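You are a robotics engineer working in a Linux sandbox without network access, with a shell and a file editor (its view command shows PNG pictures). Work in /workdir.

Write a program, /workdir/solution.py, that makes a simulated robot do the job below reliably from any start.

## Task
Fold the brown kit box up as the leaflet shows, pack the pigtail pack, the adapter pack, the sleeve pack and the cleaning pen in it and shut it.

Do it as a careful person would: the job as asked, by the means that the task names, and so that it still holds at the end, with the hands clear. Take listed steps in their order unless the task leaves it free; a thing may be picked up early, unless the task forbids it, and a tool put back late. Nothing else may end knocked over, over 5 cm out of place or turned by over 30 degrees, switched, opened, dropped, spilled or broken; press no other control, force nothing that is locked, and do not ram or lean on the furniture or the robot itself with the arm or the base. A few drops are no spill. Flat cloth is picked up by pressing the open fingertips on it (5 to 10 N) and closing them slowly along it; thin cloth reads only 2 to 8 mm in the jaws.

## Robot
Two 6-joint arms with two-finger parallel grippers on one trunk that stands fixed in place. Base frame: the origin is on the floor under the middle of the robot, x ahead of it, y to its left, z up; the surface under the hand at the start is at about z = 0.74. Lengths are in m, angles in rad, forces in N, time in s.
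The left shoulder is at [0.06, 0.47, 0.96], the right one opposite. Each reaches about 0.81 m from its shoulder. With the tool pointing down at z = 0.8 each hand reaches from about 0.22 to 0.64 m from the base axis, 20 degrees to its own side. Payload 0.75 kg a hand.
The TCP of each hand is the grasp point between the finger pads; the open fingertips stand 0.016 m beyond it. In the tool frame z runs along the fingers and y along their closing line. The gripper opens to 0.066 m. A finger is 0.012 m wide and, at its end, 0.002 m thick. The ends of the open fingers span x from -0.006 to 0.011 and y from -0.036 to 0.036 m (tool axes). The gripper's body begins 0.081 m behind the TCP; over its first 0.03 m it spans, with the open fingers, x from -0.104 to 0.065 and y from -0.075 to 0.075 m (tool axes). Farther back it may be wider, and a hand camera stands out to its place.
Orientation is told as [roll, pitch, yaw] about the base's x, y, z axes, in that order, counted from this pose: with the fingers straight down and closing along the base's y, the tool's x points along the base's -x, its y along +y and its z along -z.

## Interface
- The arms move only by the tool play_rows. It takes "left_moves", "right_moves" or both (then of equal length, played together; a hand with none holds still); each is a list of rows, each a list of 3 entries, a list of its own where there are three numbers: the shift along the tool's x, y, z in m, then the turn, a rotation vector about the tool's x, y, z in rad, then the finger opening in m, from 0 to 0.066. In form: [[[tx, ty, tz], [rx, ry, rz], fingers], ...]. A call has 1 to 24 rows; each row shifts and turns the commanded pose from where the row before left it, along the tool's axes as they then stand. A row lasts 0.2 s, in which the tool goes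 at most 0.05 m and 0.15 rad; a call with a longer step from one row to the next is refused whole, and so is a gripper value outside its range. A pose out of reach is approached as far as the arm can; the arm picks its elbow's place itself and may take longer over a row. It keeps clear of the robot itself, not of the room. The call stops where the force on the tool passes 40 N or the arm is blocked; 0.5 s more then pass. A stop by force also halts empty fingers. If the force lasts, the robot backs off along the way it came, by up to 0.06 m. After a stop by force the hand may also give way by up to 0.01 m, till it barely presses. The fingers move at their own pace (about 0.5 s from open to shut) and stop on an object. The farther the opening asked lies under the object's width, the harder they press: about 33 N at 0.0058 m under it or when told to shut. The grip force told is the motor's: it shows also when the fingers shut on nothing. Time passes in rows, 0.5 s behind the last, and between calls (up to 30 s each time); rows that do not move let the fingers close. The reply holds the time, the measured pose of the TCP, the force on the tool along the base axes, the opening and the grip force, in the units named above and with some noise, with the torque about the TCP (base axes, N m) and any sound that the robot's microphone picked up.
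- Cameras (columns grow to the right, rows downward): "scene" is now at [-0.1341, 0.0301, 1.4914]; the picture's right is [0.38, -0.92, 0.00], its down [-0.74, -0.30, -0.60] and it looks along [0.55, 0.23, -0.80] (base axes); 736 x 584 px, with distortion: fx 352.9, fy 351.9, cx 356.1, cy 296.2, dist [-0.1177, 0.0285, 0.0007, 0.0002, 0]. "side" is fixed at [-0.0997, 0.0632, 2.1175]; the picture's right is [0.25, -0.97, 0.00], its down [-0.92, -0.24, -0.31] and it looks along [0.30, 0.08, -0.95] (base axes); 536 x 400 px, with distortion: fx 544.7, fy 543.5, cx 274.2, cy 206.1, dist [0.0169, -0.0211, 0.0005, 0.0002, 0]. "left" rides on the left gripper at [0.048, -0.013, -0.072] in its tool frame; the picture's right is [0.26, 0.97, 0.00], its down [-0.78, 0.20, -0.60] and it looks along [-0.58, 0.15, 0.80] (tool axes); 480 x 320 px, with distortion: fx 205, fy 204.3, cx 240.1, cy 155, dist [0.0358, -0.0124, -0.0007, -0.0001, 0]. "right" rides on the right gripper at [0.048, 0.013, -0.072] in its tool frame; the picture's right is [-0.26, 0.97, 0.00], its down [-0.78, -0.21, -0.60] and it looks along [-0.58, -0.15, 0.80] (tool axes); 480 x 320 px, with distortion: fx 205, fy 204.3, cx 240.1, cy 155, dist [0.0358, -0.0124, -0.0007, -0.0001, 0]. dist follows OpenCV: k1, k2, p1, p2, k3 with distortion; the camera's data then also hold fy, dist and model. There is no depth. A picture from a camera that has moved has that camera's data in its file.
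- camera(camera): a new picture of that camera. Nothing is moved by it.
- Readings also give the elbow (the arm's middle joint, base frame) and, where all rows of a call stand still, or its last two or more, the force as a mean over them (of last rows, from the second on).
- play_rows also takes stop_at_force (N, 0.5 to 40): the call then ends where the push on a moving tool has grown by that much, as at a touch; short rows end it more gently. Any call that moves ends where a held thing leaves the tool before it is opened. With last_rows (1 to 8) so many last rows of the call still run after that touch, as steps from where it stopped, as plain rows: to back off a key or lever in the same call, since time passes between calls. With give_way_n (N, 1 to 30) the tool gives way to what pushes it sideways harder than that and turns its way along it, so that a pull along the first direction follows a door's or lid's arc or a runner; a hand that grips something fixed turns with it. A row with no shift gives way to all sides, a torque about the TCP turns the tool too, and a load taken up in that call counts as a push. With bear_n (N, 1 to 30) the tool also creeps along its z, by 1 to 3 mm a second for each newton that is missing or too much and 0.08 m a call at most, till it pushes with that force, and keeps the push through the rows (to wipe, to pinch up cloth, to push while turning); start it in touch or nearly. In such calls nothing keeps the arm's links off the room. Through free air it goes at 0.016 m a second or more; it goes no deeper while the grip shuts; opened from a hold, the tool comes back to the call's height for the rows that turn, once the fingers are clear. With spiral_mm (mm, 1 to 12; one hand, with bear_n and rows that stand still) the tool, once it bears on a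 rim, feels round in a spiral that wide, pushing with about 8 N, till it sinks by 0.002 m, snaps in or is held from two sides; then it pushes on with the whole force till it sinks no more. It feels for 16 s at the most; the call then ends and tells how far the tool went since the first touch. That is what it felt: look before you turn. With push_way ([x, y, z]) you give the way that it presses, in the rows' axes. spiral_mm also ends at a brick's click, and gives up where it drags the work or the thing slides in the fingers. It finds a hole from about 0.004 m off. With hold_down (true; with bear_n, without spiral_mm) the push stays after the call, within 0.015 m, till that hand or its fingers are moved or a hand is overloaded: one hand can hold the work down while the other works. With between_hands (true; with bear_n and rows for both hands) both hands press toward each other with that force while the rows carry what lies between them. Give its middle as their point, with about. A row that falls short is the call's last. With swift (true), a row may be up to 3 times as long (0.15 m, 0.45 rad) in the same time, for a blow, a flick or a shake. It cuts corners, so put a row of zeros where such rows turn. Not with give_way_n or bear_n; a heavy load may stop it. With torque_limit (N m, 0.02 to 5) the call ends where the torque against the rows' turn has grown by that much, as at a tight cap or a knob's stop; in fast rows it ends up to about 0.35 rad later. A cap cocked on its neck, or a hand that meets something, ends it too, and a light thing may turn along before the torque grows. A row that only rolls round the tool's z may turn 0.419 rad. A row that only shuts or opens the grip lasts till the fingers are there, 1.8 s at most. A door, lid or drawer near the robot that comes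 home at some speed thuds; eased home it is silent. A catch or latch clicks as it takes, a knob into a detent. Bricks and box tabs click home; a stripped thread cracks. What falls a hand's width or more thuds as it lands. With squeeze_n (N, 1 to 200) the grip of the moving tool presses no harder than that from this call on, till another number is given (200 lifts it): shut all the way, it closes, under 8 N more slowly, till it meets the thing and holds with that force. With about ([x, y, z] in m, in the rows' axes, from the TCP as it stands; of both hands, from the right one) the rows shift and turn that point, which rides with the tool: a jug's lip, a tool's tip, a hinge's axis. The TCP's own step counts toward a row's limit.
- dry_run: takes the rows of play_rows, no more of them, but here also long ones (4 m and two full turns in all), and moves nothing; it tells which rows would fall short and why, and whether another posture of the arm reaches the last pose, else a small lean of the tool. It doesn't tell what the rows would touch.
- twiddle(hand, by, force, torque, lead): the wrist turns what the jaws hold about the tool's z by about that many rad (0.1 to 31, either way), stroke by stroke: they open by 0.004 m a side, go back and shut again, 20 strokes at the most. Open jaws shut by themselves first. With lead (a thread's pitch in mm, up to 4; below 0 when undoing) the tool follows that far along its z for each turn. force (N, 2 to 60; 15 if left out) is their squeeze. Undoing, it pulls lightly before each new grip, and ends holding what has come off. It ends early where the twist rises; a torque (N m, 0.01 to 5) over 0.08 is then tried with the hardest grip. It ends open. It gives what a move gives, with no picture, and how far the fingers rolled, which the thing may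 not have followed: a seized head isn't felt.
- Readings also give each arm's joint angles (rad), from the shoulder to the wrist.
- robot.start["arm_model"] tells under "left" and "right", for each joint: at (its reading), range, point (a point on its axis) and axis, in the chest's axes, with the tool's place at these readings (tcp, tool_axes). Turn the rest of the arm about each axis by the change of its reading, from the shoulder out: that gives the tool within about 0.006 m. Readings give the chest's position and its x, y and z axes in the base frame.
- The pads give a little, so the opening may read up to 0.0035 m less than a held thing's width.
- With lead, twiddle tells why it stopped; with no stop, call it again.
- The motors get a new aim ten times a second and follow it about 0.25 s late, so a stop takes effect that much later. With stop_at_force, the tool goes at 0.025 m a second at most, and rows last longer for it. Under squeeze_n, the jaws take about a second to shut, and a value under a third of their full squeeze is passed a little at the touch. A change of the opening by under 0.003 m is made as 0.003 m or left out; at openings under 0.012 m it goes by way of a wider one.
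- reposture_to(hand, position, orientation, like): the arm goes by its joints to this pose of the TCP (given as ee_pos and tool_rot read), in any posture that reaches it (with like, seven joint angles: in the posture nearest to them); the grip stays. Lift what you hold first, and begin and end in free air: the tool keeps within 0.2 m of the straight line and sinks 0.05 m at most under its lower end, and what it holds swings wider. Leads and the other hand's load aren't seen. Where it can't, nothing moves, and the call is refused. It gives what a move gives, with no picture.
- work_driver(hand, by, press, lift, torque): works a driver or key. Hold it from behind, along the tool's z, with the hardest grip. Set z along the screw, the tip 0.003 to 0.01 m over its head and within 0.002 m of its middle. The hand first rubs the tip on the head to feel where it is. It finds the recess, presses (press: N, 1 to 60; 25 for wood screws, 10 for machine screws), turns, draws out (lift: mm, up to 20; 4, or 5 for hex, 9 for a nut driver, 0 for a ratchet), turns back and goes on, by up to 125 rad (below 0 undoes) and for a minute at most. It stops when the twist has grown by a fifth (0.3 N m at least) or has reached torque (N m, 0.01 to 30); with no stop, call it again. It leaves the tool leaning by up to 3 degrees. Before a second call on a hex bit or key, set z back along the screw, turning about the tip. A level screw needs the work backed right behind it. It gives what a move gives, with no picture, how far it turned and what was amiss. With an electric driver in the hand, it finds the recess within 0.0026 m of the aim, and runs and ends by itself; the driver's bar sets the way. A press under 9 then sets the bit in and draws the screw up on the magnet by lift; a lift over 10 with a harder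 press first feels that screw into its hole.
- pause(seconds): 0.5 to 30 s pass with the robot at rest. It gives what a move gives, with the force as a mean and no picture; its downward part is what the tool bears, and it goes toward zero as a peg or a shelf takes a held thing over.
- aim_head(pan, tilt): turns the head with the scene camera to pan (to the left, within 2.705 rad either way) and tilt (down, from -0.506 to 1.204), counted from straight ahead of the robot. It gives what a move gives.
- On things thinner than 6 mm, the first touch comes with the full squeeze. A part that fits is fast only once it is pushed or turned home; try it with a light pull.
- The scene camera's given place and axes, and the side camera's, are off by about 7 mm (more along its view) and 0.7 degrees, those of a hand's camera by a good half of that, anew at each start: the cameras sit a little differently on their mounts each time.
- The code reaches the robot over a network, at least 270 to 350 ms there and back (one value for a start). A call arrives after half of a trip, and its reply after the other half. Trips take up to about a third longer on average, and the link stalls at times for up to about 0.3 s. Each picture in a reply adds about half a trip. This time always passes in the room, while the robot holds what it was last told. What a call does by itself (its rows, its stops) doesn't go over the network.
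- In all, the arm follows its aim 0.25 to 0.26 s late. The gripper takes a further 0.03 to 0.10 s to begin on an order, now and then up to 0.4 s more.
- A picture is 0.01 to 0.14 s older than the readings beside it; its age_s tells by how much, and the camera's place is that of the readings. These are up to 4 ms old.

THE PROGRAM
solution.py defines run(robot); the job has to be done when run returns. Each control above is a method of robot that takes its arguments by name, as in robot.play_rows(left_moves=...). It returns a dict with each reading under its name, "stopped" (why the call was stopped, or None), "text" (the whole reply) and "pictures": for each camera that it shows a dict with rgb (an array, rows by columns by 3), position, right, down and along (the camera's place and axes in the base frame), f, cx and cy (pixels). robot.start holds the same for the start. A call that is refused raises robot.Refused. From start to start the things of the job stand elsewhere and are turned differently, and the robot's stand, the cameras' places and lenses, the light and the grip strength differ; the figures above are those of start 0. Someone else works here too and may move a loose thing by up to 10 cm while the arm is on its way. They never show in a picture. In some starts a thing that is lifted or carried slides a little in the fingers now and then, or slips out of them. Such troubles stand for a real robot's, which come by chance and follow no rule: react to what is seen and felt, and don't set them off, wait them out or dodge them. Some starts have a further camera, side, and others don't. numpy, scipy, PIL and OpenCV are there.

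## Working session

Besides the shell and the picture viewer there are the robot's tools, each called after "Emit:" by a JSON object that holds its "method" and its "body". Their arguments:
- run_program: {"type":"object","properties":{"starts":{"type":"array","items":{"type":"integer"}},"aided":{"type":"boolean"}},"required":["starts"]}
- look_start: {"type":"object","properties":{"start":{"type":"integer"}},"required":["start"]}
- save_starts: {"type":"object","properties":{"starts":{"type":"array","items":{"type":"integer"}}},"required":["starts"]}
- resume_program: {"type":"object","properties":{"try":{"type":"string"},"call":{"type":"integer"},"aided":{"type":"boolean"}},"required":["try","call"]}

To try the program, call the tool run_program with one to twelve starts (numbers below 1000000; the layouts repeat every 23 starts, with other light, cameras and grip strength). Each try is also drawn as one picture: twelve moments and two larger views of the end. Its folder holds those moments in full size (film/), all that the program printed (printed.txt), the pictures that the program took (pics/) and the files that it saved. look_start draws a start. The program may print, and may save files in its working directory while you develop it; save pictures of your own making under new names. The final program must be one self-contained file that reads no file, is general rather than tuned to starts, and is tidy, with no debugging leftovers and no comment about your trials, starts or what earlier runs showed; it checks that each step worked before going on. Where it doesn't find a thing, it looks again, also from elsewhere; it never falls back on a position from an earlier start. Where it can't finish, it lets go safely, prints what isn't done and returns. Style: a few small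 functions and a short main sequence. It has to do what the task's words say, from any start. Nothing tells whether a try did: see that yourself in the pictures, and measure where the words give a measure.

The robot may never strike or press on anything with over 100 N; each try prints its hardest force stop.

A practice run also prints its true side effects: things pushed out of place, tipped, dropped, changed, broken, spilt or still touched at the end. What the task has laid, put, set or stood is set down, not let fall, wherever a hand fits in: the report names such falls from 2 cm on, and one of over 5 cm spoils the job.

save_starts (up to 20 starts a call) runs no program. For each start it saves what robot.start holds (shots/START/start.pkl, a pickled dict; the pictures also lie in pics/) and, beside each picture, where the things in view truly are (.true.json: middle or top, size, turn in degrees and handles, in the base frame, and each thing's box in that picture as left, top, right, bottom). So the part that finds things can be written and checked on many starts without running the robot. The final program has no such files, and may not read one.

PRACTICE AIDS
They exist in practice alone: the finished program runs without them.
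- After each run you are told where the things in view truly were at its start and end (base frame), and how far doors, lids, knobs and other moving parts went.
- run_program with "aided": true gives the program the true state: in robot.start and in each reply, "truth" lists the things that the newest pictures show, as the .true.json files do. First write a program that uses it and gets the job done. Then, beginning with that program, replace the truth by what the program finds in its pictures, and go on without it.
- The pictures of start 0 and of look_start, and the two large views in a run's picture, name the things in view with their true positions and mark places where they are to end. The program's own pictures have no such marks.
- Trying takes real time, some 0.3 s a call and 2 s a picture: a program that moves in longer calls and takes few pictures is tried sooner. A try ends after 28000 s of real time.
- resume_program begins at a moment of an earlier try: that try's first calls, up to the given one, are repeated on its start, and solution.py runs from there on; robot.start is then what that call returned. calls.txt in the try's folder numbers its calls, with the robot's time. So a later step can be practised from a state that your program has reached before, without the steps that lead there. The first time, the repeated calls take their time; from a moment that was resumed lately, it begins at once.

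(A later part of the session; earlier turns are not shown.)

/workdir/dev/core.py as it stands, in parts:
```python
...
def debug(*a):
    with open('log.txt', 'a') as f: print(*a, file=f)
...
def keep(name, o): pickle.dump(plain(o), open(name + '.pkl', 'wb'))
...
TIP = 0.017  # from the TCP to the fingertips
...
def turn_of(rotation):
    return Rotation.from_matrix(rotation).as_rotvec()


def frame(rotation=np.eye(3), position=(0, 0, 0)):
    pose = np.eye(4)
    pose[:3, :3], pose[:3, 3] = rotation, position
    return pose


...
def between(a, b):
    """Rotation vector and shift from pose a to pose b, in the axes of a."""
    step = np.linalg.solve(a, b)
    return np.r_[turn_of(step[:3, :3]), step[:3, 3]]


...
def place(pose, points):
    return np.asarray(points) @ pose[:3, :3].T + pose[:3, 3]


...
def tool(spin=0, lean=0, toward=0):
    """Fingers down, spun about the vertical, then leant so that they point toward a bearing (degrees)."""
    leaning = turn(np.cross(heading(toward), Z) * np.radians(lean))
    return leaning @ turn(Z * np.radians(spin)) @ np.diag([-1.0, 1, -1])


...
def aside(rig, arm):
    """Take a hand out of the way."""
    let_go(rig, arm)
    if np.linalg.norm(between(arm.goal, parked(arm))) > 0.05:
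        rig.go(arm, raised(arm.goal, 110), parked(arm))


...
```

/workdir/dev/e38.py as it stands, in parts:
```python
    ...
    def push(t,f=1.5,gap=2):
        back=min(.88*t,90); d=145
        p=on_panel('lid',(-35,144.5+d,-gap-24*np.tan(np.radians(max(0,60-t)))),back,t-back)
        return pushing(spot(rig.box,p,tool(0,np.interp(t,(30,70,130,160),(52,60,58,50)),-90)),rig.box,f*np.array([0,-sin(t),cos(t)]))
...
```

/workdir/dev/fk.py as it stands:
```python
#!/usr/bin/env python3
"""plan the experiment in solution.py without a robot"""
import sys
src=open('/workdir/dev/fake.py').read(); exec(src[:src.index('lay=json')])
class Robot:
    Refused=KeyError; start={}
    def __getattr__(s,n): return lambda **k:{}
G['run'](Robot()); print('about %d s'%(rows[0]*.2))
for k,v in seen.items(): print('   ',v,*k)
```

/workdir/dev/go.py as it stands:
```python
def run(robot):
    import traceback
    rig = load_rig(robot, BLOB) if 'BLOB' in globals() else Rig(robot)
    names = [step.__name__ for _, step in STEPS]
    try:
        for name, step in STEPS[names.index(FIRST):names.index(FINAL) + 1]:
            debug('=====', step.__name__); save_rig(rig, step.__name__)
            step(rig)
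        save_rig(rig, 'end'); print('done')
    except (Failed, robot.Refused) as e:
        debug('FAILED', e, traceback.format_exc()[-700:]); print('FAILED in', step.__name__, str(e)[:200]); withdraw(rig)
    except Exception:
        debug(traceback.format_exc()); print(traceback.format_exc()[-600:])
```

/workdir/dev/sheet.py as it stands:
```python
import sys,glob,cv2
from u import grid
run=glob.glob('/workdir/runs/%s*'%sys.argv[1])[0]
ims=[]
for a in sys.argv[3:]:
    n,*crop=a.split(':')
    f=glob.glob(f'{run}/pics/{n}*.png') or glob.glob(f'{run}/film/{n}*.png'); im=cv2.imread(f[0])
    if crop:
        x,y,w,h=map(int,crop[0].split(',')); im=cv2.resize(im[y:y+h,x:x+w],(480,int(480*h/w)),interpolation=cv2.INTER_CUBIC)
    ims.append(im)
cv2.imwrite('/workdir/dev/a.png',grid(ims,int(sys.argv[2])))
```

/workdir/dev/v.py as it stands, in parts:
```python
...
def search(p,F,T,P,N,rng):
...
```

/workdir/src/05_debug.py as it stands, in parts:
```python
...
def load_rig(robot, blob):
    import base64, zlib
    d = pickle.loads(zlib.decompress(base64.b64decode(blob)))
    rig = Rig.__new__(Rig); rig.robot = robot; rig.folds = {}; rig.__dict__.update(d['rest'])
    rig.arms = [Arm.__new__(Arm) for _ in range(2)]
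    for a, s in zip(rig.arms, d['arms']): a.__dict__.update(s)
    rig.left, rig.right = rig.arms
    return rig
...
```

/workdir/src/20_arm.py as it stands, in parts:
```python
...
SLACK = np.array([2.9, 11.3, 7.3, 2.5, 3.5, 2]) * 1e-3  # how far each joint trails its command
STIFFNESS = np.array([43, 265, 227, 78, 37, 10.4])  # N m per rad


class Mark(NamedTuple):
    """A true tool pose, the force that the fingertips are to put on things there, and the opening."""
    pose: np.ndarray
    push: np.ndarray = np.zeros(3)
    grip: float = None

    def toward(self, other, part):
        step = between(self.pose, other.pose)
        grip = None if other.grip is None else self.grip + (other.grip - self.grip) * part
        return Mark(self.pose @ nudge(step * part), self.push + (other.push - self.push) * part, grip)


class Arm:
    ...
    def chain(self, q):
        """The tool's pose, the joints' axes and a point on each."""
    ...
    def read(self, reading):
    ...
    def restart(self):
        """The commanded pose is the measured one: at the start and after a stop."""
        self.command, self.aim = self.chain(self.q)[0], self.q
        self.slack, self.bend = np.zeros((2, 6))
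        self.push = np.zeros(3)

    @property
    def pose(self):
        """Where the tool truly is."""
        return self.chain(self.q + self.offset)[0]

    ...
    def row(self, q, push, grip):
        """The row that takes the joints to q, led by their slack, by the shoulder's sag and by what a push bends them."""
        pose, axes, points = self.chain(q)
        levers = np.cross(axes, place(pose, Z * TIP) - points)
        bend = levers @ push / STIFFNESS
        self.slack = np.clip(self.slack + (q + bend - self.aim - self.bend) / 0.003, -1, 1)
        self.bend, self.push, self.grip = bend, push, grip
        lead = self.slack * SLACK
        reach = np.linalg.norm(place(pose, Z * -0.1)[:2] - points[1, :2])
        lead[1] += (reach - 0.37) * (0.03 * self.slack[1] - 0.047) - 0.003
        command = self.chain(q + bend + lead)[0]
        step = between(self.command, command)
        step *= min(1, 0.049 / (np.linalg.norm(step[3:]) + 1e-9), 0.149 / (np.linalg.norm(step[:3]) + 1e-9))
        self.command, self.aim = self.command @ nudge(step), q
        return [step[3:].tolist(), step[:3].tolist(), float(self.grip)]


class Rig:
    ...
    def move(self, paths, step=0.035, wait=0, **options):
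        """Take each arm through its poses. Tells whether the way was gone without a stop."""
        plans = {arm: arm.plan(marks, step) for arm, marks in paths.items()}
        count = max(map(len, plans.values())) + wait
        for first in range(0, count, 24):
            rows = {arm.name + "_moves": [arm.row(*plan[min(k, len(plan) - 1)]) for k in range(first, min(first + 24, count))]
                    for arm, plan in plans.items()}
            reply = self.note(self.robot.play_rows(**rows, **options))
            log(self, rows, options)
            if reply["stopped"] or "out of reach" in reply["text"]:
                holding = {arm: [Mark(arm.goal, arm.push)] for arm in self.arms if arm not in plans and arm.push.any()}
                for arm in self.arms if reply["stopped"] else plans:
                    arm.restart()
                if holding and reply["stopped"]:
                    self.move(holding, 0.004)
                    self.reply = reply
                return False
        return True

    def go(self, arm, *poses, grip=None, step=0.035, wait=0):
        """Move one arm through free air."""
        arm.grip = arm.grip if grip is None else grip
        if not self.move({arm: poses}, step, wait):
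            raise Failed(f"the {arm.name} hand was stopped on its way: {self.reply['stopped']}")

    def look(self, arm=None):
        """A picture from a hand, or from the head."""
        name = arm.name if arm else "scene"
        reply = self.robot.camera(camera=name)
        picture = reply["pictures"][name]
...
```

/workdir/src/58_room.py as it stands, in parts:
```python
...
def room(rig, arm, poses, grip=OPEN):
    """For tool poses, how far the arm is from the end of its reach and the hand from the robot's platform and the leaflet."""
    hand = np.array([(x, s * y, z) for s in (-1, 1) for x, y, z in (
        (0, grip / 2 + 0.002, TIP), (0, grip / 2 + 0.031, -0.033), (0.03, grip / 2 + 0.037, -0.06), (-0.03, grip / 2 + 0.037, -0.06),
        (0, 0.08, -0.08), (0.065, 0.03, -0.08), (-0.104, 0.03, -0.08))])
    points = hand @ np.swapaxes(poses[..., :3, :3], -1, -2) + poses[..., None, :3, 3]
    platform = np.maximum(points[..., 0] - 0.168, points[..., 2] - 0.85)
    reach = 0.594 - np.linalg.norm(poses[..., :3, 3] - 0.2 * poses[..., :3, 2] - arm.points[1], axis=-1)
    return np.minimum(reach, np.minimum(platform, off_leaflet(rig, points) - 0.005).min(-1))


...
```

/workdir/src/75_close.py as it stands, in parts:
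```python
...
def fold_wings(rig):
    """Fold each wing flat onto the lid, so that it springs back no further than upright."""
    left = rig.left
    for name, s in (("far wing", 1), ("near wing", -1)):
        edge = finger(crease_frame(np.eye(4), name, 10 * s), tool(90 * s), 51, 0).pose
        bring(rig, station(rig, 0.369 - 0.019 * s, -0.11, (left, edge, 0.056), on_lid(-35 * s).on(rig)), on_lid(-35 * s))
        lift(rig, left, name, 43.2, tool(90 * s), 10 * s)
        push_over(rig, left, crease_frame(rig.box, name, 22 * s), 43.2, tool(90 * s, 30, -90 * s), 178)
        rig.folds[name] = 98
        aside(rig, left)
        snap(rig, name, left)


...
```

Emit:
{"method": "resume_program", "body": {"try": "085_start12", "call": 170, "aided": true}}

```text
start 12: the program ran to its end; ended at 812 s after 270 calls; force stops 0; side effects: none; picture: runs/090_start12/film.png
truly, at the start (base frame, m): brown kit box middle [0.375, 0.16, 0.741], turned 11.0 degrees; pigtail pack middle [0.317, -0.119, 0.75], turned 172.0 degrees; brown kit box inside top [0.375, 0.162, 0.743], turned 11.0 degrees; adapter pack middle [0.568, -0.152, 0.751], turned 118.0 degrees; sleeve pack middle [0.394, -0.238, 0.749], turned 94.0 degrees; cleaning pen middle [0.237, -0.176, 0.749], turned -106.0 degrees; brown kit box left side middle [0.259, 0.137, 0.741], turned to 0.0 degrees (shut 90.0, open 0.0); brown kit box left front ear middle [0.282, 0.021, 0.741], turned to -0.0 degrees (shut 90.0, open 0.0); brown kit box inner wall middle [0.41, -0.014, 0.741], turned to -0.0 degrees (shut 90.0, open 0.0); brown kit box front wall middle [0.398, 0.044, 0.741], turned to -0.0 degrees (shut 90.0, open 0.0); brown kit box wall top middle [0.404, 0.015, 0.741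], turned to -0.0 degrees (shut 90.0, open 0.0); brown kit box left back ear middle [0.236, 0.252, 0.741], turned to 0.0 degrees (shut 90.0, open 0.0); brown kit box back wall middle [0.352, 0.276, 0.741], turned to -0.0 degrees (shut 90.0, open 0.0); brown kit box right side middle [0.491, 0.183, 0.741], turned to 0.0 degrees (shut 90.0, open 0.0); brown kit box right front ear middle [0.514, 0.068, 0.741], turned to -0.0 degrees (shut 90.0, open 0.0); brown kit box right back ear middle [0.468, 0.298, 0.741], turned to 0.0 degrees (shut 90.0, open 0.0)
truly, at the end (base frame, m): brown kit box middle [0.338, -0.123, 0.741], turned 6.0 degrees; pigtail pack middle [0.307, -0.158, 0.753], turned 94.0 degrees; brown kit box inside top [0.338, -0.122, 0.743], turned 6.0 degrees; adapter pack middle [0.303, -0.083, 0.754], turned 94.0 degrees; sleeve pack middle [0.382, -0.151, 0.752], turned 95.0 degrees; cleaning pen middle [0.349, -0.091, 0.752], turned 96.0 degrees; brown kit box wall top middle [0.348, -0.211, 0.795], turned to 82.1 degrees (shut 90.0, open 0.0); brown kit box left front ear middle [0.285, -0.218, 0.769], turned to 89.6 degrees (shut 90.0, open 0.0); brown kit box front wall middle [0.348, -0.215, 0.768], turned to 89.5 degrees (shut 90.0, open 0.0); brown kit box inner wall middle [0.347, -0.208, 0.769], turned to 97.1 degrees (shut 90.0, open 0.0); brown kit box lid flap middle [0.303, 0.202, 0.761], turned to 62.5 degrees (shut 90.0, open 0.0); brown kit box right front ear middle [0.41, -0.205, 0.769], turned to 89.6 degrees (shut 90.0, open 0.0); brown kit box left side middle [0.247, -0.133, 0.768], turned to 88.8 degrees (shut 90.0, open 0.0); brown kit box right side middle [0.43, -0.114, 0.768], turned to 88.8 degrees (shut 90.0, open 0.0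); brown kit box lid middle [0.313, 0.107, 0.741], turned to -0.0 degrees (shut 90.0, open 0.0); brown kit box left lid wing middle [0.206, 0.098, 0.742], turned to 0.1 degrees (shut 90.0, open 0.0)
truly, parts that move: brown kit box left side turns from 90 (shut) to 0 (open) degrees: 0 at the start, 0 to 90 on the way, 88.8 at the end; brown kit box left front ear turns from 90 (shut) to 0 (open) degrees: -0 at the start, -0 to 108 on the way, 89.6 at the end; brown kit box inner wall turns from 90 (shut) to 0 (open) degrees: -0 at the start, -0.3 to 109.7 on the way, 97.1 at the end; brown kit box front wall turns from 90 (shut) to 0 (open) degrees: -0 at the start, -0.1 to 90.5 on the way, 89.5 at the end; brown kit box wall top turns from 90 (shut) to 0 (open) degrees: -0 at the start, -0.4 to 97.3 on the way, 82.1 at the end; brown kit box left back ear turns from 90 (shut) to 0 (open) degrees: 0 at the start, 0 to 92.6 on the way, 91.9 at the end; brown kit box back wall turns from 90 (shut) to 0 (open) degrees: -0 at the start, -0.2 to 0.1 on the way, -0 at the end; brown kit box right side turns from 90 (shut) to 0 (open) degrees: 0 at the start, 0 to 90 on the way, 88.8 at the end
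FAILED in fold_wings the right hand was stopped: None
```

```bash
cd /workdir; dev/l 090
```

```text
## 090_start12
===== lock_front
located [0.362 0.195] -0.3 {} [295, 295] [0.362 0.194 0] Rs=64 RBe=95 LBe=93 Ls=71 RFe=63 LFe=61
 348 seated gf 6.4 [0.362 0.193 0] [57  2 -1] [0 2 4] F [17 -6  1] w58.0 
 351 lifted gf 0.1 [0.362 0.193 0] [ 19 -16  45] [-37 -19  52] F [14 -7  0] w56.2 
 363 seated gf 6.0 [0.362 0.193 0] [57  1 -1] [-1  0  5] F [19 -6  0] w58.0 
 366 lifted gf 2.3 [0.362 0.193 0] IW=38 WT=22 [29  1 47] [-27   0  53] F [19 -7  4] w56.9 
 369 set [0.362 0.193 0] IW=17 WT=8 [69  4 12] [13  4 16] F [-1  1  2] w56.2 
 386 under gf 0.4 [0.363 0.192 0] [24  4  6] [-10   3  51] F [ 6 -4  3] w56.3 
 390 root gf 0.7 [0.363 0.192 0] IW=31 WT=92 LFe=66 RFe=66 [-12 -11  26] [-46 -12  71] F [14 -4  6] w56.4 
 398 creased [0.363 0.192 0] WT=49 IW=17 RFe=64 LFe=62 [  20 -128    2] F [-1  0 28] w0.0 
 426 seated gf 2.6 [0.362 0.193 -1] FW=3 [53 -3  1] [ 4 -4 29] F [10 -2  0] w56.8 
 429 lifted gf 1.8 [0.362 0.193 -1] FW=41 Ls=68 [40 -3 32] [-9 -5 61] F [ 2  2 -8] w56.7 
 432 set [0.362 0.193 -1] FW=16 [96  1 11] [47  1 38] F [ 1 -1  3] w56.2 
 441 pinned [0.362 0.193 -1] WT=44 FW=89 IW=12 LFe=107 RFe=108 Ls=65 [-14 -93  48] [-14 -85  61] F [ 1  1 14] w15.2 
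 455 side [0.362 0.194 0] WT=52 Ls=85 LFe=90 RFe=110 [-15 -94  47] [-15 -85  60] F [-1 -1 14] w15.3 
 465 side [0.361 0.194 0] WT=75 Rs=87 FW=86 IW=15 RFe=89 [-15 -95  44] [-15 -87  57] F [ 0 -1 12] w15.1 
 476 64 [0.369 0.190 -8] FW=90 WT=97 IW=56 Rs=90 Ls=90 [22 -5 33] [-19  -5  16] F [-6 -6  5] w43.9 
 484 eased -9.5 gf 7.3 [0.363 0.189 -6] WT=72 IW=108 [ 37 -99  27] [ 38 -82  20] F [-1  1  4] w18.2 
 488 pressed [0.363 0.189 -6] WT=80 IW=100 [-26 -87  42] [-26 -79  55] F [ 2  7 21] w15.7  heard: click, click
 503 rolled [0.365 0.187 -5] [-114  158  321] [-97 189 320] F [-1  0 -4] w35.5 
===== pack
located [0.364 0.19 ] -5.9 {} [259, 259] [0.365 0.187 -5] IW=97
items {'cle': array([ 0.239, -0.161,  1.361]), 'ada': array([ 0.569, -0.148, -1.152]), 'pig': array([ 0.319, -0.117, -0.165]), 'sle': array([ 0.394, -0.234, -1.511])
 556 at item [0.348 0.073 -4] [ 2 31  6] [  2 -35   7] F [1 1 3] w66.0 
 560 gripped [0.348 0.073 -4] [ 2 21  5] [  2 -26   5] F [2 2 4] w47.1 
 568 put [0.348 0.073 -4] [-10 -31   9] [-57 -31   9] F [0 2 3] w47.1 
 586 at item [0.348 0.073 -4] [  0 -29   4] [-1 32 13] F [ -1 -13   3] w62.0 
 590 gripped [0.348 0.073 -4] [ -2 -18   5] [-2 24 12] F [ -1 -10   1] w43.3 
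 599 put [0.348 0.073 -4] [-58  45   8] [-17  45   9] F [-1 -3  5] w41.3 
 617 at item [0.348 0.073 -4] [ -2 -22   5] [-2 16 10] F [ 2 -1  3] w38.4 
 621 gripped [0.348 0.073 -4] [ -3 -12   5] [-3  6  7] F [ 4 -1  7] w17.7 
 633 put [0.348 0.073 -4] [ 2 25  8] [20 26  8] F [1 3 2] w17.4 
 648 at item [0.348 0.073 -4] [  0 -25   7] [ 0 29  7] F [ 3 -4  4] w54.3 
 652 gripped [0.348 0.073 -4] [ -2 -12   7] [-2 21  8] F [0 1 3] w33.1 
 660 put [0.348 0.073 -4] [ 23 -32  10] [ 56 -32  10] F [-1 -4  4] w33.1 
===== fold_flap
 769 seated gf 7.2 [0.356 -0.116 0] [-14   0   5] [44  1  0] F [13  2  7] w58.2 
 772 lifted gf 5.9 [0.355 -0.117 0] Fl=35 [-21   1  30] [36  1 25] F [13  2 -3] w57.8 
 775 set [0.355 -0.117 0] Fl=13 [-4  1 17] [52  1 12] F [0 0 2] w56.2 
 781 folded gf 0.8 [0.355 -0.117 0] Fl=118 [-55   5  71] [-15   5  31] F [4 2 4] w56.3 
 788 flap [0.355 -0.117 0] Fl=63 [-110  450  321] [-82 499 321] F [ 1  0 -4] w56.2 
===== fold_wings
   STOP 802.8 None right hand out of reach, approached as far as the arm can: row 3 (row 3: the arm would meet the robot's body; short by 0.014 m and 0.017 rad)
   STOP 807.6 None right hand out of reach, approached as far as the arm can: row 3 (row 3: the arm would meet the robot's body; short by 0.012 m and 0.0 rad)
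FAILED the right hand was stopped: None ^^^^^^^^^^^^^^^^^^^^^^^^^^^^^^^^^^^^^^^^^^^^^^^^^^^^^^^^^^^^^^^^^^^^^^^^^^^^^^^^^^^^^^^^^^^^^^^^^^^^^
  File "solution.py", line 1016, in bring
    hold(rig, holder)
    ~~~~^^^^^^^^^^^^^
  File "solution.py", line 985, in hold
    hop(rig, arm, frame(position=0.014 * Z) @ how.pose(rig, rig.box), 0, max(85, how.point[2] + 50))
    ~~~^^^^^^^^^^^^^^^^^^^^^^^^^^^^^^^^^^^^^^^^^^^^^^^^^^^^^^^^^^^^^^^^^^^^^^^^^^^^^^^^^^^^^^^^^^^^^
  File "solution.py", line 940, in hop
    work(rig, arm, [pose], 16)
    ~~~~^^^^^^^^^^^^^^^^^^^^^^
  File "solution.py", line 921, in work
    raise Failed(f"the {arm.name} hand was stopped: {rig.reply['stopped']}")
<run_path>.Failed: the right hand was stopped: None
```

```bash
cd /workdir; grep -n "station\|located\|STOP\|=====" runs/090*/log.txt | tail -22 | cut -c1-150; python3 dev/moves.py 090 790 812 | cut -c1-220; cat dev/moves.py
```

```text
38:located [0.345 0.072] -4.1 {} [396, 395] [0.347 0.072 -4]
44:located [0.346 0.073] -4.1 {} [447, 447] [0.348 0.073 -4]
52:located [0.349 0.073] -3.7 {} [365, 365] [0.348 0.073 -4]
59:located [0.349 0.074] -3.7 {} [329, 329] [0.348 0.073 -4]
65:located [0.348 0.074] -3.8 {} [395, 397] [0.348 0.073 -4]
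71:===== fold_flap
73:station 0.36 -0.11 [ 0.36 -0.11] 0.0 0.048
74:located [0.346 0.073] -4.2 {} [406, 405] [0.348 0.073 -4]
76:located [0.345 0.073] -4.4 {} [232, 232] [0.348 0.073 -4]
78:located [ 0.353 -0.083] -3.6 {} [262, 262] [0.355 -0.085 -3]
79:located [ 0.353 -0.084] -3.6 {} [256, 256] [0.355 -0.085 -3]
81:located [ 0.357 -0.105] -4.2 {} [244, 244] [0.359 -0.107 -4]
82:located [ 0.357 -0.105] -4.2 {} [215, 215] [0.359 -0.107 -4]
84:located [ 0.355 -0.112] -0.7 {} [258, 258] [0.357 -0.113 0]
85:located [ 0.359 -0.112] -0.0 {} [205, 205] [0.357 -0.113 0]
87:located [ 0.358 -0.115] 0.2 {} [199, 199] [0.356 -0.116 0]
93:===== fold_wings
95:station 0.35 -0.11 [ 0.35 -0.11] 0.0 0.043
96:located [ 0.358 -0.114] 0.2 {} [144, 144] [0.356 -0.116 0]
98:   STOP 802.8 None right hand out of reach, approached as far as the arm can: row 3 (row 3: the arm would meet the robot's body; short by 0.014 m a
99:located [ 0.356 -0.118] 0.4 {} [155, 155] [0.354 -0.120 0]
100:   STOP 807.6 None right hand out of reach, approached as far as the arm can: row 3 (row 3: the arm would meet the robot's body; short by 0.012 m 
791.5 {'right_moves': 10} ["right joints allow a turn about the tool's z of: [3.665, -2.443]"]
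   q [ 1.018  0.881  1.293  0.458  0.435 -0.567] aim [ 1.022  0.884  1.296  0.472  0.432 -0.571] F [ 5.6  8.4 -5.3] p [0.361 0.078 0.773] cmd [0.356 0.083 0.785]
792.8 {'right_moves': 2} ["right joints allow a turn about the tool's z of: [3.491, -2.618]"]
   q [ 1.019  0.747  1.291  0.346  0.56  -0.442] aim [ 1.022  0.754  1.289  0.361  0.555 -0.444] F [-0.3  0.7 -4.8] p [0.36  0.076 0.842] cmd [0.357 0.084 0.857]
794.0 {'right_moves': 2} ["right joints allow a turn about the tool's z of: [3.316, -2.618]"]
   q [ 1.101  0.736  1.319  0.301  0.526 -0.36 ] aim [ 1.095  0.738  1.32   0.319  0.522 -0.365] F [ 5.4 11.1 -3.2] p [0.318 0.094 0.84 ] cmd [0.316 0.097 0.852]
795.9 {'right_moves': 5} ["right joints allow a turn about the tool's z of: [3.491, -2.618]"]
   q [ 1.099  0.86   1.332  0.398  0.415 -0.468] aim [ 1.095  0.861  1.328  0.423  0.402 -0.482] F [-3.  -6.5  3. ] p [0.318 0.091 0.772] cmd [0.313 0.096 0.769]
799.4 {'right_moves': 9} ["right joints allow a turn about the tool's z of: [3.491, -2.443]"]
   q [ 1.095  0.889  1.319  0.429  0.397 -0.502] aim [ 1.095  0.892  1.321  0.449  0.381 -0.51 ] F [ 6.2 11.2 13.4] p [0.32  0.092 0.76 ] cmd [0.302 0.079 0.728]
801.3 {'right_moves': 5} ["right joints allow a turn about the tool's z of: [3.491, -1.571]"]
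   q [ 1.092  0.888  1.319  0.441  0.412 -0.511] aim [ 1.095  0.892  1.321  0.449  0.381 -0.51 ] F [ 6.4 11.6 27. ] p [0.319 0.091 0.76 ] cmd [0.291 0.061 0.702]
802.8 {'right_moves': 8} ["right hand out of reach, approached as far as the arm can: row 3 (row 3: the arm would meet the robot's body; short by 0.014 m and 0.017 rad)", "right joints allow a turn about the tool's z of:
   q [ 1.093  0.886  1.319  0.43   0.42  -0.509] aim [ 1.113  0.892  1.321  0.428  0.374 -0.475] F [15.3  7.5 26.7] p [0.318 0.09  0.76 ] cmd [0.287 0.064 0.702]
805.1 {'right_moves': 3} ["right joints allow a turn about the tool's z of: [3.316, -2.618]"]
   q [ 1.167  0.811  1.33   0.314  0.623 -0.38 ] aim [ 1.093  0.736  1.313  0.313  0.563 -0.377] F [ 0.3  1.7 -4.9] p [0.262 0.084 0.783] cmd [0.316 0.096 0.857]
806.2 {'right_moves': 1} ["right joints allow a turn about the tool's z of: [3.316, -2.618]"]
   q [ 1.168  0.8    1.365  0.325  0.572 -0.377] aim [ 1.096  0.723  1.349  0.33   0.51  -0.379] F [ 4.9 10.5 -4.8] p [0.263 0.083 0.782] cmd [0.312 0.094 0.852]
807.6 {'right_moves': 5} ["right hand out of reach, approached as far as the arm can: row 3 (row 3: the arm would meet the robot's body; short by 0.012 m and 0.0 rad)", "right joints allow a turn about the tool's z of: [
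   q [ 1.171  0.83   1.395  0.363  0.505 -0.408] aim [ 1.096  0.848  1.356  0.442  0.39  -0.504] F [-1.4 -3.3 10.9] p [0.26 0.08 0.76] cmd [0.31  0.092 0.769]
811.9 {'right_moves': 17} ["right joints allow a turn about the tool's z of: [2.967, -2.967]"]
   q [ 0.511 -0.408  1.934 -0.043  1.624  0.007] aim [ 0.519 -0.429  1.929 -0.046  1.637  0.024] F [-0.6 -0.4 -3.7] p [ 0.264 -0.359  1.074] cmd [ 0.265 -0.365  1.082]
import pickle,glob,sys,numpy as np
np.set_printoptions(suppress=True,precision=3,linewidth=200)
f=open(glob.glob('/workdir/runs/%s*'%sys.argv[1])[0]+'/moves.pkl','rb'); M=[]
try:
    while 1: M.append(pickle.load(f))
except EOFError: pass
for m in M:
    if float(sys.argv[2])<=m['t']<=float(sys.argv[3]):
        print(m['t'],m['n'],[l for l in m['text'].split('\n') if not l.startswith(('time_s','left_','right_','chest','head'))])
        for n in m['n']:
            a=m['arms'][n[:-6]]; print('   q',a['q'],'aim',a['aim'],'F',a['force'],'p',a['pose'][:3,3],'cmd',a['command'][:3,3])
```

```bash
cd /workdir/dev; ls ../runs/090*/film; python3 sheet.py 090 2 $(ls ../runs/090*/pics | grep scene.png | tail -1 | cut -c1-3):150,150,400,300 $(ls ../runs/090*/film | tail -1 | cut -c1-6)
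```

```text
00_319s.png
01_386s.png
02_441s.png
03_484s.png
04_536s.png
05_574s.png
06_622s.png
07_671s.png
08_727s.png
09_761s.png
10_788s.png
11_812s.png
```

View /workdir/dev/a.png

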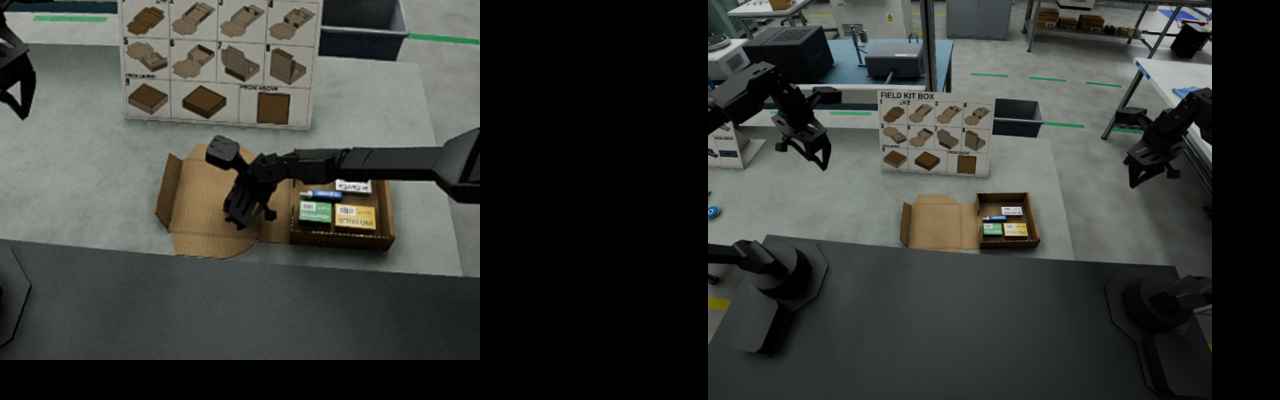

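```bash
cd /workdir; cat dev/h.py | head -40; cat > dev/e47.py <<'E'
def trial(rig,L,R):
    import re
    aside(rig, R)
    out=[]
    cases=[(R,tool(70,35,80),(0.11,0.0)),(R,tool(70,35,100),(0.11,)),(R,tool(70,25,80),(0.11,)),(R,tool(-10,38,80),(0.11,0.0)),(R,tool(0,35,90),(-0.2,)),(R,tool(90,20,90),(0.11,-0.15)),(R,tool(0,0,90),(-0.15,)),(R,tool(90,0,90),(-0.15,)),
           (L,tool(0,30,-90),(0.2,0.0)),(L,tool(0,25,-90),(0.42,0.11)),(L,tool(-90,5,0),(0.17,)),(L,tool(-90,30,90),(0.14,)),(L,tool(90,5,180),(0.17,))]
    for arm,rot,ys in cases:
        for y in ys:
            res=[]
            for z in (0.68,0.70,0.73,0.76,0.80):
                poses=[arm.command,frame(rot,(0.36,y,0.9)),frame(rot,(0.36,y,z))]+[frame(rot,(0.36-0.01*k,y,z)) for k in range(1,21)]
                rows=[[between(a,b)[3:].tolist(),between(a,b)[:3].tolist(),0.0] for a,b in zip(poses,poses[1:])]
                t=rig.robot.dry_run(**{arm.name+'_moves':rows})['text']
                out.append((arm.name,rot,y,z,t))
                m=re.search(r'row (\d+)[^\n]{0,90}',t)
                res.append((z,round(0.36-0.01*(int(m.group(1))-2),2),'body' if 'body' in m.group(0) else m.group(0)[:50]) if m else (z,None))
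            debug(arm.name,turn_of(rot@tool()).round(2),y,res)
    debug(out[0][-1]); keep('probe',out)
E
./mk.py dev/e47.py 090 788.2
```

```text
def run(robot):
    import traceback
    rig=load_rig(robot,BLOB)
    try: trial(rig,*rig.arms)
    except (Failed, robot.Refused) as e: debug('FAILED',e, traceback.format_exc()[-500:]); print('FAILED',e)
090_start12 ['425 787.5 s play_rows']
```

Emit:
{"method": "resume_program", "body": {"try": "090_start12", "call": 425}}

```text
start 12: the program ran to its end; ended at 827 s after 92 calls; force stops 0; side effects: none; picture: runs/091_start12/film.png
truly, at the start (base frame, m): brown kit box middle [0.375, 0.16, 0.741], turned 11.0 degrees; pigtail pack middle [0.317, -0.119, 0.75], turned 172.0 degrees; brown kit box inside top [0.375, 0.162, 0.743], turned 11.0 degrees; adapter pack middle [0.568, -0.152, 0.751], turned 118.0 degrees; sleeve pack middle [0.394, -0.238, 0.749], turned 94.0 degrees; cleaning pen middle [0.237, -0.176, 0.749], turned -106.0 degrees; brown kit box left side middle [0.259, 0.137, 0.741], turned to 0.0 degrees (shut 90.0, open 0.0); brown kit box left front ear middle [0.282, 0.021, 0.741], turned to -0.0 degrees (shut 90.0, open 0.0); brown kit box inner wall middle [0.41, -0.014, 0.741], turned to -0.0 degrees (shut 90.0, open 0.0); brown kit box front wall middle [0.398, 0.044, 0.741], turned to -0.0 degrees (shut 90.0, open 0.0); brown kit box wall top middle [0.404, 0.015, 0.741], turned to -0.0 degrees (shut 90.0, open 0.0); brown kit box left back ear middle [0.236, 0.252, 0.741], turned to 0.0 degrees (shut 90.0, open 0.0); brown kit box back wall middle [0.352, 0.276, 0.741], turned to -0.0 degrees (shut 90.0, open 0.0); brown kit box right side middle [0.491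, 0.183, 0.741], turned to 0.0 degrees (shut 90.0, open 0.0); brown kit box right front ear middle [0.514, 0.068, 0.741], turned to -0.0 degrees (shut 90.0, open 0.0); brown kit box right back ear middle [0.468, 0.298, 0.741], turned to 0.0 degrees (shut 90.0, open 0.0)
truly, at the end (base frame, m): brown kit box middle [0.356, -0.116, 0.741], turned 0.0 degrees; pigtail pack middle [0.321, -0.148, 0.753], turned 88.0 degrees; brown kit box inside top [0.356, -0.114, 0.743], turned 0.0 degrees; adapter pack middle [0.324, -0.073, 0.754], turned 88.0 degrees; sleeve pack middle [0.396, -0.149, 0.752], turned 89.0 degrees; cleaning pen middle [0.369, -0.086, 0.752], turned 89.0 degrees; brown kit box wall top middle [0.355, -0.205, 0.795], turned to 82.1 degrees (shut 90.0, open 0.0); brown kit box left front ear middle [0.292, -0.204, 0.769], turned to 89.6 degrees (shut 90.0, open 0.0); brown kit box front wall middle [0.355, -0.208, 0.768], turned to 89.5 degrees (shut 90.0, open 0.0); brown kit box inner wall middle [0.355, -0.201, 0.769], turned to 97.1 degrees (shut 90.0, open 0.0); brown kit box lid flap middle [0.357, 0.212, 0.761], turned to 62.7 degrees (shut 90.0, open 0.0); brown kit box right front ear middle [0.418, -0.205, 0.769], turned to 89.6 degrees (shut 90.0, open 0.0); brown kit box left side middle [0.263, -0.116, 0.768], turned to 88.8 degrees (shut 90.0, open 0.0); brown kit box left lid wing middle [0.249, 0.119, 0.742], turned to 0.1 degrees (shut 90.0, open 0.0); brown kit box lid middle [0.357, 0.115, 0.741], turned to 0.0 degrees (shut 90.0, open 0.0); brown kit box right side middle [0.448, -0.117, 0.768], turned to 88.8 degrees (shut 90.0, open 0.0)
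truly, parts that move: brown kit box left side turns from 90 (shut) to 0 (open) degrees: 0 at the start, 0 to 90 on the way, 88.8 at the end; brown kit box left front ear turns from 90 (shut) to 0 (open) degrees: -0 at the start, -0 to 108 on the way, 89.6 at the end; brown kit box inner wall turns from 90 (shut) to 0 (open) degrees: -0 at the start, -0.3 to 109.7 on the way, 97.1 at the end; brown kit box front wall turns from 90 (shut) to 0 (open) degrees: -0 at the start, -0.1 to 90.5 on the way, 89.5 at the end; brown kit box wall top turns from 90 (shut) to 0 (open) degrees: -0 at the start, -0.4 to 97.3 on the way, 82.1 at the end; brown kit box left back ear turns from 90 (shut) to 0 (open) degrees: 0 at the start, 0 to 92.6 on the way, 91.9 at the end; brown kit box back wall turns from 90 (shut) to 0 (open) degrees: -0 at the start, -0.2 to 0.1 on the way, -0 at the end; brown kit box right side turns from 90 (shut) to 0 (open) degrees: 0 at the start, 0 to 90 on the way, 88.8 at the end
```

```bash
cd /workdir; cat runs/091*/log.txt | cut -c1-260 | head -40
```

```text
right [ 0.46 -0.46  1.18] 0.11 [(0.68, 0.25, 'body'), (0.7, 0.25, 'body'), (0.73, 0.25, 'body'), (0.76, 0.25, 'body'), (0.8, 0.2, 'body')]
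right [ 0.46 -0.46  1.18] 0.0 [(0.68, 0.25, 'body'), (0.7, 0.25, 'body'), (0.73, 0.25, 'body'), (0.76, 0.25, 'body'), (0.8, 0.2, 'body')]
right [ 0.59 -0.27  1.18] 0.11 [(0.68, 0.36, 'row 2, 15, 16, 17, 18, 19, 20, 21, 22 (row 2: join'), (0.7, 0.23, 'body'), (0.73, 0.23, 'body'), (0.76, 0.22, 'body'), (0.8, 0.19, 'body')]
right [ 0.33 -0.33  1.2 ] 0.11 [(0.68, 0.36, 'row 2, 13, 14, 15, 16, 17, 18, 19, 20, 21, 22 (row'), (0.7, 0.25, 'body'), (0.73, 0.25, 'body'), (0.76, 0.25, 'body'), (0.8, 0.2, 'body')]
right [ 0.66 -0.06 -0.17] 0.11 [(0.68, 0.23, 'body'), (0.7, 0.24, 'body'), (0.73, 0.24, 'body'), (0.76, 0.23, 'body'), (0.8, 0.2, 'body')]
right [ 0.66 -0.06 -0.17] 0.0 [(0.68, 0.23, 'body'), (0.7, 0.24, 'body'), (0.73, 0.24, 'body'), (0.76, 0.23, 'body'), (0.8, 0.2, 'body')]
right [ 0.61 -0.    0.  ] -0.2 [(0.68, 0.22, 'body'), (0.7, 0.23, 'body'), (0.73, 0.23, 'body'), (0.76, 0.23, 'body'), (0.8, 0.19, 'body')]
right [ 0.27 -0.27  1.55] 0.11 [(0.68, 0.37, 'row 1, 2, 3, 4, 5, 6, 14, 15, 16, 17, 18, 19, 20, '), (0.7, 0.37, 'row 1, 2, 3, 14, 15, 16, 17, 18, 19, 20, 21, 22 (r'), (0.73, 0.37, 'row 1, 14, 15, 16, 17, 18, 19, 20, 21, 22 (row 1: '), (0.76, 0.37, 'row 1, 14, 
right [ 0.27 -0.27  1.55] -0.15 [(0.68, 0.24, 'body'), (0.7, 0.24, 'body'), (0.73, 0.24, 'body'), (0.76, 0.24, 'body'), (0.8, 0.19, 'body')]
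right [0. 0. 0.] -0.15 [(0.68, 0.23, 'body'), (0.7, 0.23, 'body'), (0.73, 0.23, 'body'), (0.76, 0.22, 'body'), (0.8, 0.18, 'body')]
right [0.   0.   1.57] -0.15 [(0.68, 0.24, 'body'), (0.7, 0.24, 'body'), (0.73, 0.24, 'body'), (0.76, 0.19, 'body'), (0.8, 0.19, 'body')]
left [-0.52 -0.    0.  ] 0.2 [(0.68, 0.22, 'body'), (0.7, 0.23, 'body'), (0.73, 0.23, 'body'), (0.76, 0.23, 'body'), (0.8, 0.19, 'body')]
left [-0.52 -0.    0.  ] 0.0 [(0.68, 0.23, 'body'), (0.7, 0.23, 'body'), (0.73, 0.23, 'body'), (0.76, 0.22, 'body'), (0.8, 0.19, 'body')]
left [-0.44 -0.    0.  ] 0.42 [(0.68, 0.22, 'body'), (0.7, 0.23, 'body'), (0.73, 0.23, 'body'), (0.76, 0.23, 'body'), (0.8, 0.22, 'body')]
left [-0.44 -0.    0.  ] 0.11 [(0.68, 0.23, 'body'), (0.7, 0.23, 'body'), (0.73, 0.23, 'body'), (0.76, 0.22, 'body'), (0.8, 0.19, 'body')]
left [ 0.07 -0.07 -1.57] 0.17 [(0.68, 0.25, 'body'), (0.7, 0.25, 'body'), (0.73, 0.25, 'body'), (0.76, 0.25, 'body'), (0.8, 0.22, 'body')]
left [ 0.41  0.41 -1.53] 0.14 [(0.68, 0.24, 'body'), (0.7, 0.24, 'body'), (0.73, 0.24, 'body'), (0.76, 0.24, 'body'), (0.8, 0.22, 'body')]
left [0.07 0.07 1.57] 0.17 [(0.68, 0.23, 'body'), (0.7, 0.24, 'body'), (0.73, 0.24, 'body'), (0.76, 0.22, 'body'), (0.8, 0.21, 'body')]
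right hand would fall short: row 13, 14, 15, 16, 17, 18, 19, 20, 21, 22 (row 13: the arm would meet the robot's body; short by 0.006 m and 0.0 rad; no clear posture reaches the last pose from here)
```

```bash
cd /workdir; python3 - <<'E'
s=open('src/20_arm.py').read()
s=s.replace('''class Mark(NamedTuple):''','''def hand_points(poses, grip):
    """The outermost points of the fingers and the gripper's body at tool poses."""
    hand = np.array([(x, s * y, z) for s in (-1, 1) for x, y, z in (
        (0, grip / 2 + 0.002, TIP), (0, grip / 2 + 0.031, -0.033), (0.03, grip / 2 + 0.037, -0.06), (-0.03, grip / 2 + 0.037, -0.06),
        (0, 0.08, -0.08), (0.065, 0.03, -0.08), (-0.104, 0.03, -0.08))])
    return hand @ np.swapaxes(poses[..., :3, :3], -1, -2) + poses[..., None, :3, 3]


class Mark(NamedTuple):''')
s=s.replace('''N m per rad
''','''N m per rad
PLATFORM = (0.168, 0.85)  # the x and z within which the robot's own platform lies
''')
s=s.replace('''        self.command, self.aim = self.chain(self.q)[0], self.q
        self.slack, self.bend = np.zeros((2, 6))
        self.push = np.zeros(3)
''','''        self.slack, self.bend, self.lead = np.zeros((3, 6))
        self.push = np.zeros(3)
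        self.catch_up()

    def catch_up(self):
        """Reckon the commanded pose from the measured one."""
        self.command, self.aim = self.chain(self.q + self.lead)[0], self.q
''')
s=s.replace('''        lead = self.slack * SLACK
        reach = np.linalg.norm(place(pose, Z * -0.1)[:2] - points[1, :2])
        lead[1] += (reach - 0.37) * (0.03 * self.slack[1] - 0.047) - 0.003
        command = self.chain(q + bend + lead)[0]
''','''        self.lead = bend + self.slack * SLACK
        reach = np.linalg.norm(place(pose, Z * -0.1)[:2] - points[1, :2])
        self.lead[1] += (reach - 0.37) * (0.03 * self.slack[1] - 0.047) - 0.003
        command = self.chain(q + self.lead)[0]
        nearest = min((x for x, _, z in hand_points(command, grip) if z < PLATFORM[1]), default=1)
        command[0, 3] += max(0, min(PLATFORM[0] + 0.005 - nearest, pose[0, 3] - command[0, 3]))
''')
a=s.index('''            if reply["stopped"] or "out of reach"''')
b=s.index('''    def go(self''')
s=s[:a]+'''            if reply["stopped"] or "out of reach" in reply["text"]:
                self.regain(plans, reply["stopped"])
                self.reply = reply
                return False
        return True

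    def regain(self, moved, stopped):
        """A stop slackens both arms, so a hand that held presses again. After a row that fell short, only free air tells the command."""
        if stopped:
            holding = {arm: [Mark(arm.goal, arm.push)] for arm in self.arms if arm not in moved and arm.push.any()}
            for arm in self.arms:
                arm.restart()
            return holding and self.move(holding, 0.004)
        for arm in moved:
            arm.catch_up()
        if any(arm.push.any() for arm in moved):
            self.move({arm: [arm.goal, frame(position=0.05 * Z) @ arm.goal] for arm in moved}, 0.01, wait=2)
            self.regain(moved, None)

'''+s[b:]
open('src/20_arm.py','w').write(s)
s=open('src/58_room.py').read()
a=s.index("    hand = np.array([(x, s * y")
b=s.index("    reach = 0.594")
s=s[:a]+'''    points = hand_points(poses, grip)
    platform = (points[..., ::2] - PLATFORM).max(-1)
'''+s[b:]
open('src/58_room.py','w').write(s)
s=open('src/75_close.py').read()
s=s.replace("0.369 - 0.019 * s","0.374 - 0.014 * s")
open('src/75_close.py','w').write(s)
s=open('src/05_debug.py').read()
s=s.replace("    for a, s in zip(rig.arms, d['arms']): a.__dict__.update(s)","    for a, s in zip(rig.arms, d['arms']): a.lead = np.zeros(6); a.__dict__.update(s)")
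open('src/05_debug.py','w').write(s)
E
./mk.py fold_wings shut 090; python3 dev/fk.py | tail -3
```

```text
090_start12 ['425 787.5 s play_rows']
done
about 189 s
```

Emit:
{"method": "resume_program", "body": {"try": "090_start12", "call": 425, "aided": true}}

```text
start 12: the program ran to its end; ended at 1061 s after 149 calls; force stops 0; side effects: none; picture: runs/092_start12/film.png
truly, at the start (base frame, m): brown kit box middle [0.375, 0.16, 0.741], turned 11.0 degrees; pigtail pack middle [0.317, -0.119, 0.75], turned 172.0 degrees; brown kit box inside top [0.375, 0.162, 0.743], turned 11.0 degrees; adapter pack middle [0.568, -0.152, 0.751], turned 118.0 degrees; sleeve pack middle [0.394, -0.238, 0.749], turned 94.0 degrees; cleaning pen middle [0.237, -0.176, 0.749], turned -106.0 degrees; brown kit box left side middle [0.259, 0.137, 0.741], turned to 0.0 degrees (shut 90.0, open 0.0); brown kit box left front ear middle [0.282, 0.021, 0.741], turned to -0.0 degrees (shut 90.0, open 0.0); brown kit box inner wall middle [0.41, -0.014, 0.741], turned to -0.0 degrees (shut 90.0, open 0.0); brown kit box front wall middle [0.398, 0.044, 0.741], turned to -0.0 degrees (shut 90.0, open 0.0); brown kit box wall top middle [0.404, 0.015, 0.741], turned to -0.0 degrees (shut 90.0, open 0.0); brown kit box left back ear middle [0.236, 0.252, 0.741], turned to 0.0 degrees (shut 90.0, open 0.0); brown kit box back wall middle [0.352, 0.276, 0.741], turned to -0.0 degrees (shut 90.0, open 0.0); brown kit box right side middle [0.491, 0.183, 0.741], turned to 0.0 degrees (shut 90.0, open 0.0); brown kit box right front ear middle [0.514, 0.068, 0.741], turned to -0.0 degrees (shut 90.0, open 0.0); brown kit box right back ear middle [0.468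, 0.298, 0.741], turned to 0.0 degrees (shut 90.0, open 0.0)
truly, at the end (base frame, m): brown kit box middle [0.379, -0.113, 0.741], turned 3.0 degrees; pigtail pack middle [0.345, -0.143, 0.753], turned 90.0 degrees; adapter pack middle [0.346, -0.068, 0.754], turned 91.0 degrees; sleeve pack middle [0.42, -0.141, 0.752], turned 91.0 degrees; brown kit box wall top middle [0.383, -0.201, 0.795], turned to 82.1 degrees (shut 90.0, open 0.0); brown kit box front wall middle [0.383, -0.204, 0.768], turned to 89.5 degrees (shut 90.0, open 0.0); brown kit box lid flap middle [0.383, -0.193, 0.772], turned to 88.5 degrees (shut 90.0, open 0.0); brown kit box inner wall middle [0.383, -0.197, 0.769], turned to 97.1 degrees (shut 90.0, open 0.0); brown kit box left lid wing middle [0.295, -0.114, 0.773], turned to 98.1 degrees (shut 90.0, open 0.0); brown kit box left side middle [0.287, -0.117, 0.768], turned to 89.3 degrees (shut 90.0, open 0.0); brown kit box lid middle [0.379, -0.106, 0.794], turned to 91.5 degrees (shut 90.0, open 0.0); brown kit box right lid wing middle [0.463, -0.106, 0.774], turned to 98.6 degrees (shut 90.0, open 0.0)
truly, parts that move: brown kit box left side turns from 90 (shut) to 0 (open) degrees: 0 at the start, 0 to 89.3 on the way, 89.3 at the end; brown kit box left front ear turns from 90 (shut) to 0 (open) degrees: -0 at the start, -0 to 89.6 on the way, 89.6 at the end; brown kit box inner wall turns from 90 (shut) to 0 (open) degrees: -0 at the start, -0 to 97.1 on the way, 97.1 at the end; brown kit box front wall turns from 90 (shut) to 0 (open) degrees: -0 at the start, -0 to 90.5 on the way, 89.5 at the end; brown kit box wall top turns from 90 (shut) to 0 (open) degrees: -0 at the start, -0 to 82.1 on the way, 82.1 at the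 end; brown kit box left back ear turns from 90 (shut) to 0 (open) degrees: 0 at the start, 0 to 91.9 on the way, 91.2 at the end; brown kit box back wall turns from 90 (shut) to 0 (open) degrees: -0 at the start, -0.3 to 90.5 on the way, 88.8 at the end; brown kit box right side turns from 90 (shut) to 0 (open) degrees: 0 at the start, 0 to 89.3 on the way, 89.3 at the end
done
```

```bash
cd /workdir; dev/l 092
```

```text
## 092_start12
===== fold_wings
located [ 0.358 -0.114] 0.1 {} [150, 150] [0.356 -0.116 0] LBe=92 Fl=63 RBe=94 Ls=89 Rs=89 IW=97
 812 seated gf 5.7 [0.355 -0.118 0] [43  0  0] [-14   0   5] F [13 -3 -1] w58.0 
 815 lifted gf 0.1 [0.356 -0.118 0] Rw=7 [  9 -18  23] [-47 -15  31] F [ 9 -8 -4] w56.2 
 826 seated gf 6.5 [0.356 -0.118 0] [43  2  0] [-15   2   6] F [9 1 1] w58.1 
 829 lifted gf 3.9 [0.356 -0.118 0] Rw=44 [32  2 25] [-25   2  31] F [15 -5 -5] w57.1 
 832 set [0.356 -0.118 0] Rw=19 [52 -1 12] [-4 -1 17] F [-8  5  2] w56.2 
 842 folded gf 0.1 [0.356 -0.118 0] Rw=172 [-35  -3   7] [-89  -3  14] F [-6  6 21] w55.0 
 851 far wing [0.356 -0.118 0] Rw=99 [-108  451  322] [-80 499 322] F [ 5 -2  3] w56.2 
 888 seated gf 6.6 [0.383 -0.110 -4] [-13   3   4] [45  3  0] F [13 -3  3] w58.1 
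 891 lifted gf 5.8 [0.383 -0.110 -4] Lw=31 [-18   3  27] [40  3 22] F [12 -2 -4] w57.8 
 894 set [0.383 -0.110 -4] Lw=11 [-4  2 19] [52  3 14] F [-2  0  3] w56.2 
 904 folded gf 0.0 [0.383 -0.110 -4] Lw=172 [-89   5  15] [-33   6   8] F [-1  1 15] w55.9 
 914 near wing [0.383 -0.111 -4] Lw=98 [-169  432  323] [-144  483  322] F [ 1 -1 -2] w56.2 
===== lift_lid
located [ 0.382 -0.108] -4.9 {} [209, 209] [0.383 -0.108 -4] WT=82 FW=90
 959 pinched [0.379 -0.113 3] [-86 243  22] F [1 0 2] w2.1 
located [ 0.377 -0.11 ] 2.7 {'back wall': 13} [188, 186] [0.379 -0.112 3]
 980 behind [0.379 -0.112 3] [-27 380  16] F [-3  1  5] w0.0 
===== shut
1002 147 [0.379 -0.111 3] Lid=57 BW=90 LFe=90 [-38 -32 134] F [-5  9  2] w0.0 
located [ 0.396 -0.108] 3.2 {'lid': 76} [156, 156] [0.379 -0.111 3] Lid=68
1010 158 [0.379 -0.111 3] [-57 -45 110] F [-6  9  3] w0.0 
1016 on flap [0.379 -0.111 3] [ 25 -96 104] [ 25 -45 112] F [1 1 3] w52.1 
1026 backed [0.379 -0.111 3] [ 49 100  44] [-11 100  44] F [-5  7  3] w60.3 
1036 in [0.380 -0.111 3] Fl=96 Lid=78 [ 28 -81  68] [ 28 -55  87] F [ 1 -2 -4] w32.2 
1045 home [0.379 -0.112 3] Fl=89 Lid=91 [ 24 -93  55] [ 24 -57  54] F [ 6  3 11] w36.0 
located [ 0.38 -0.11] 3.1 {'lid': 88} [277, 277] [0.379 -0.113 3]
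1058 shut [0.379 -0.113 3] [-113  449  321] [-80 500 320] F [ 4 -3  2] w60.3 
```

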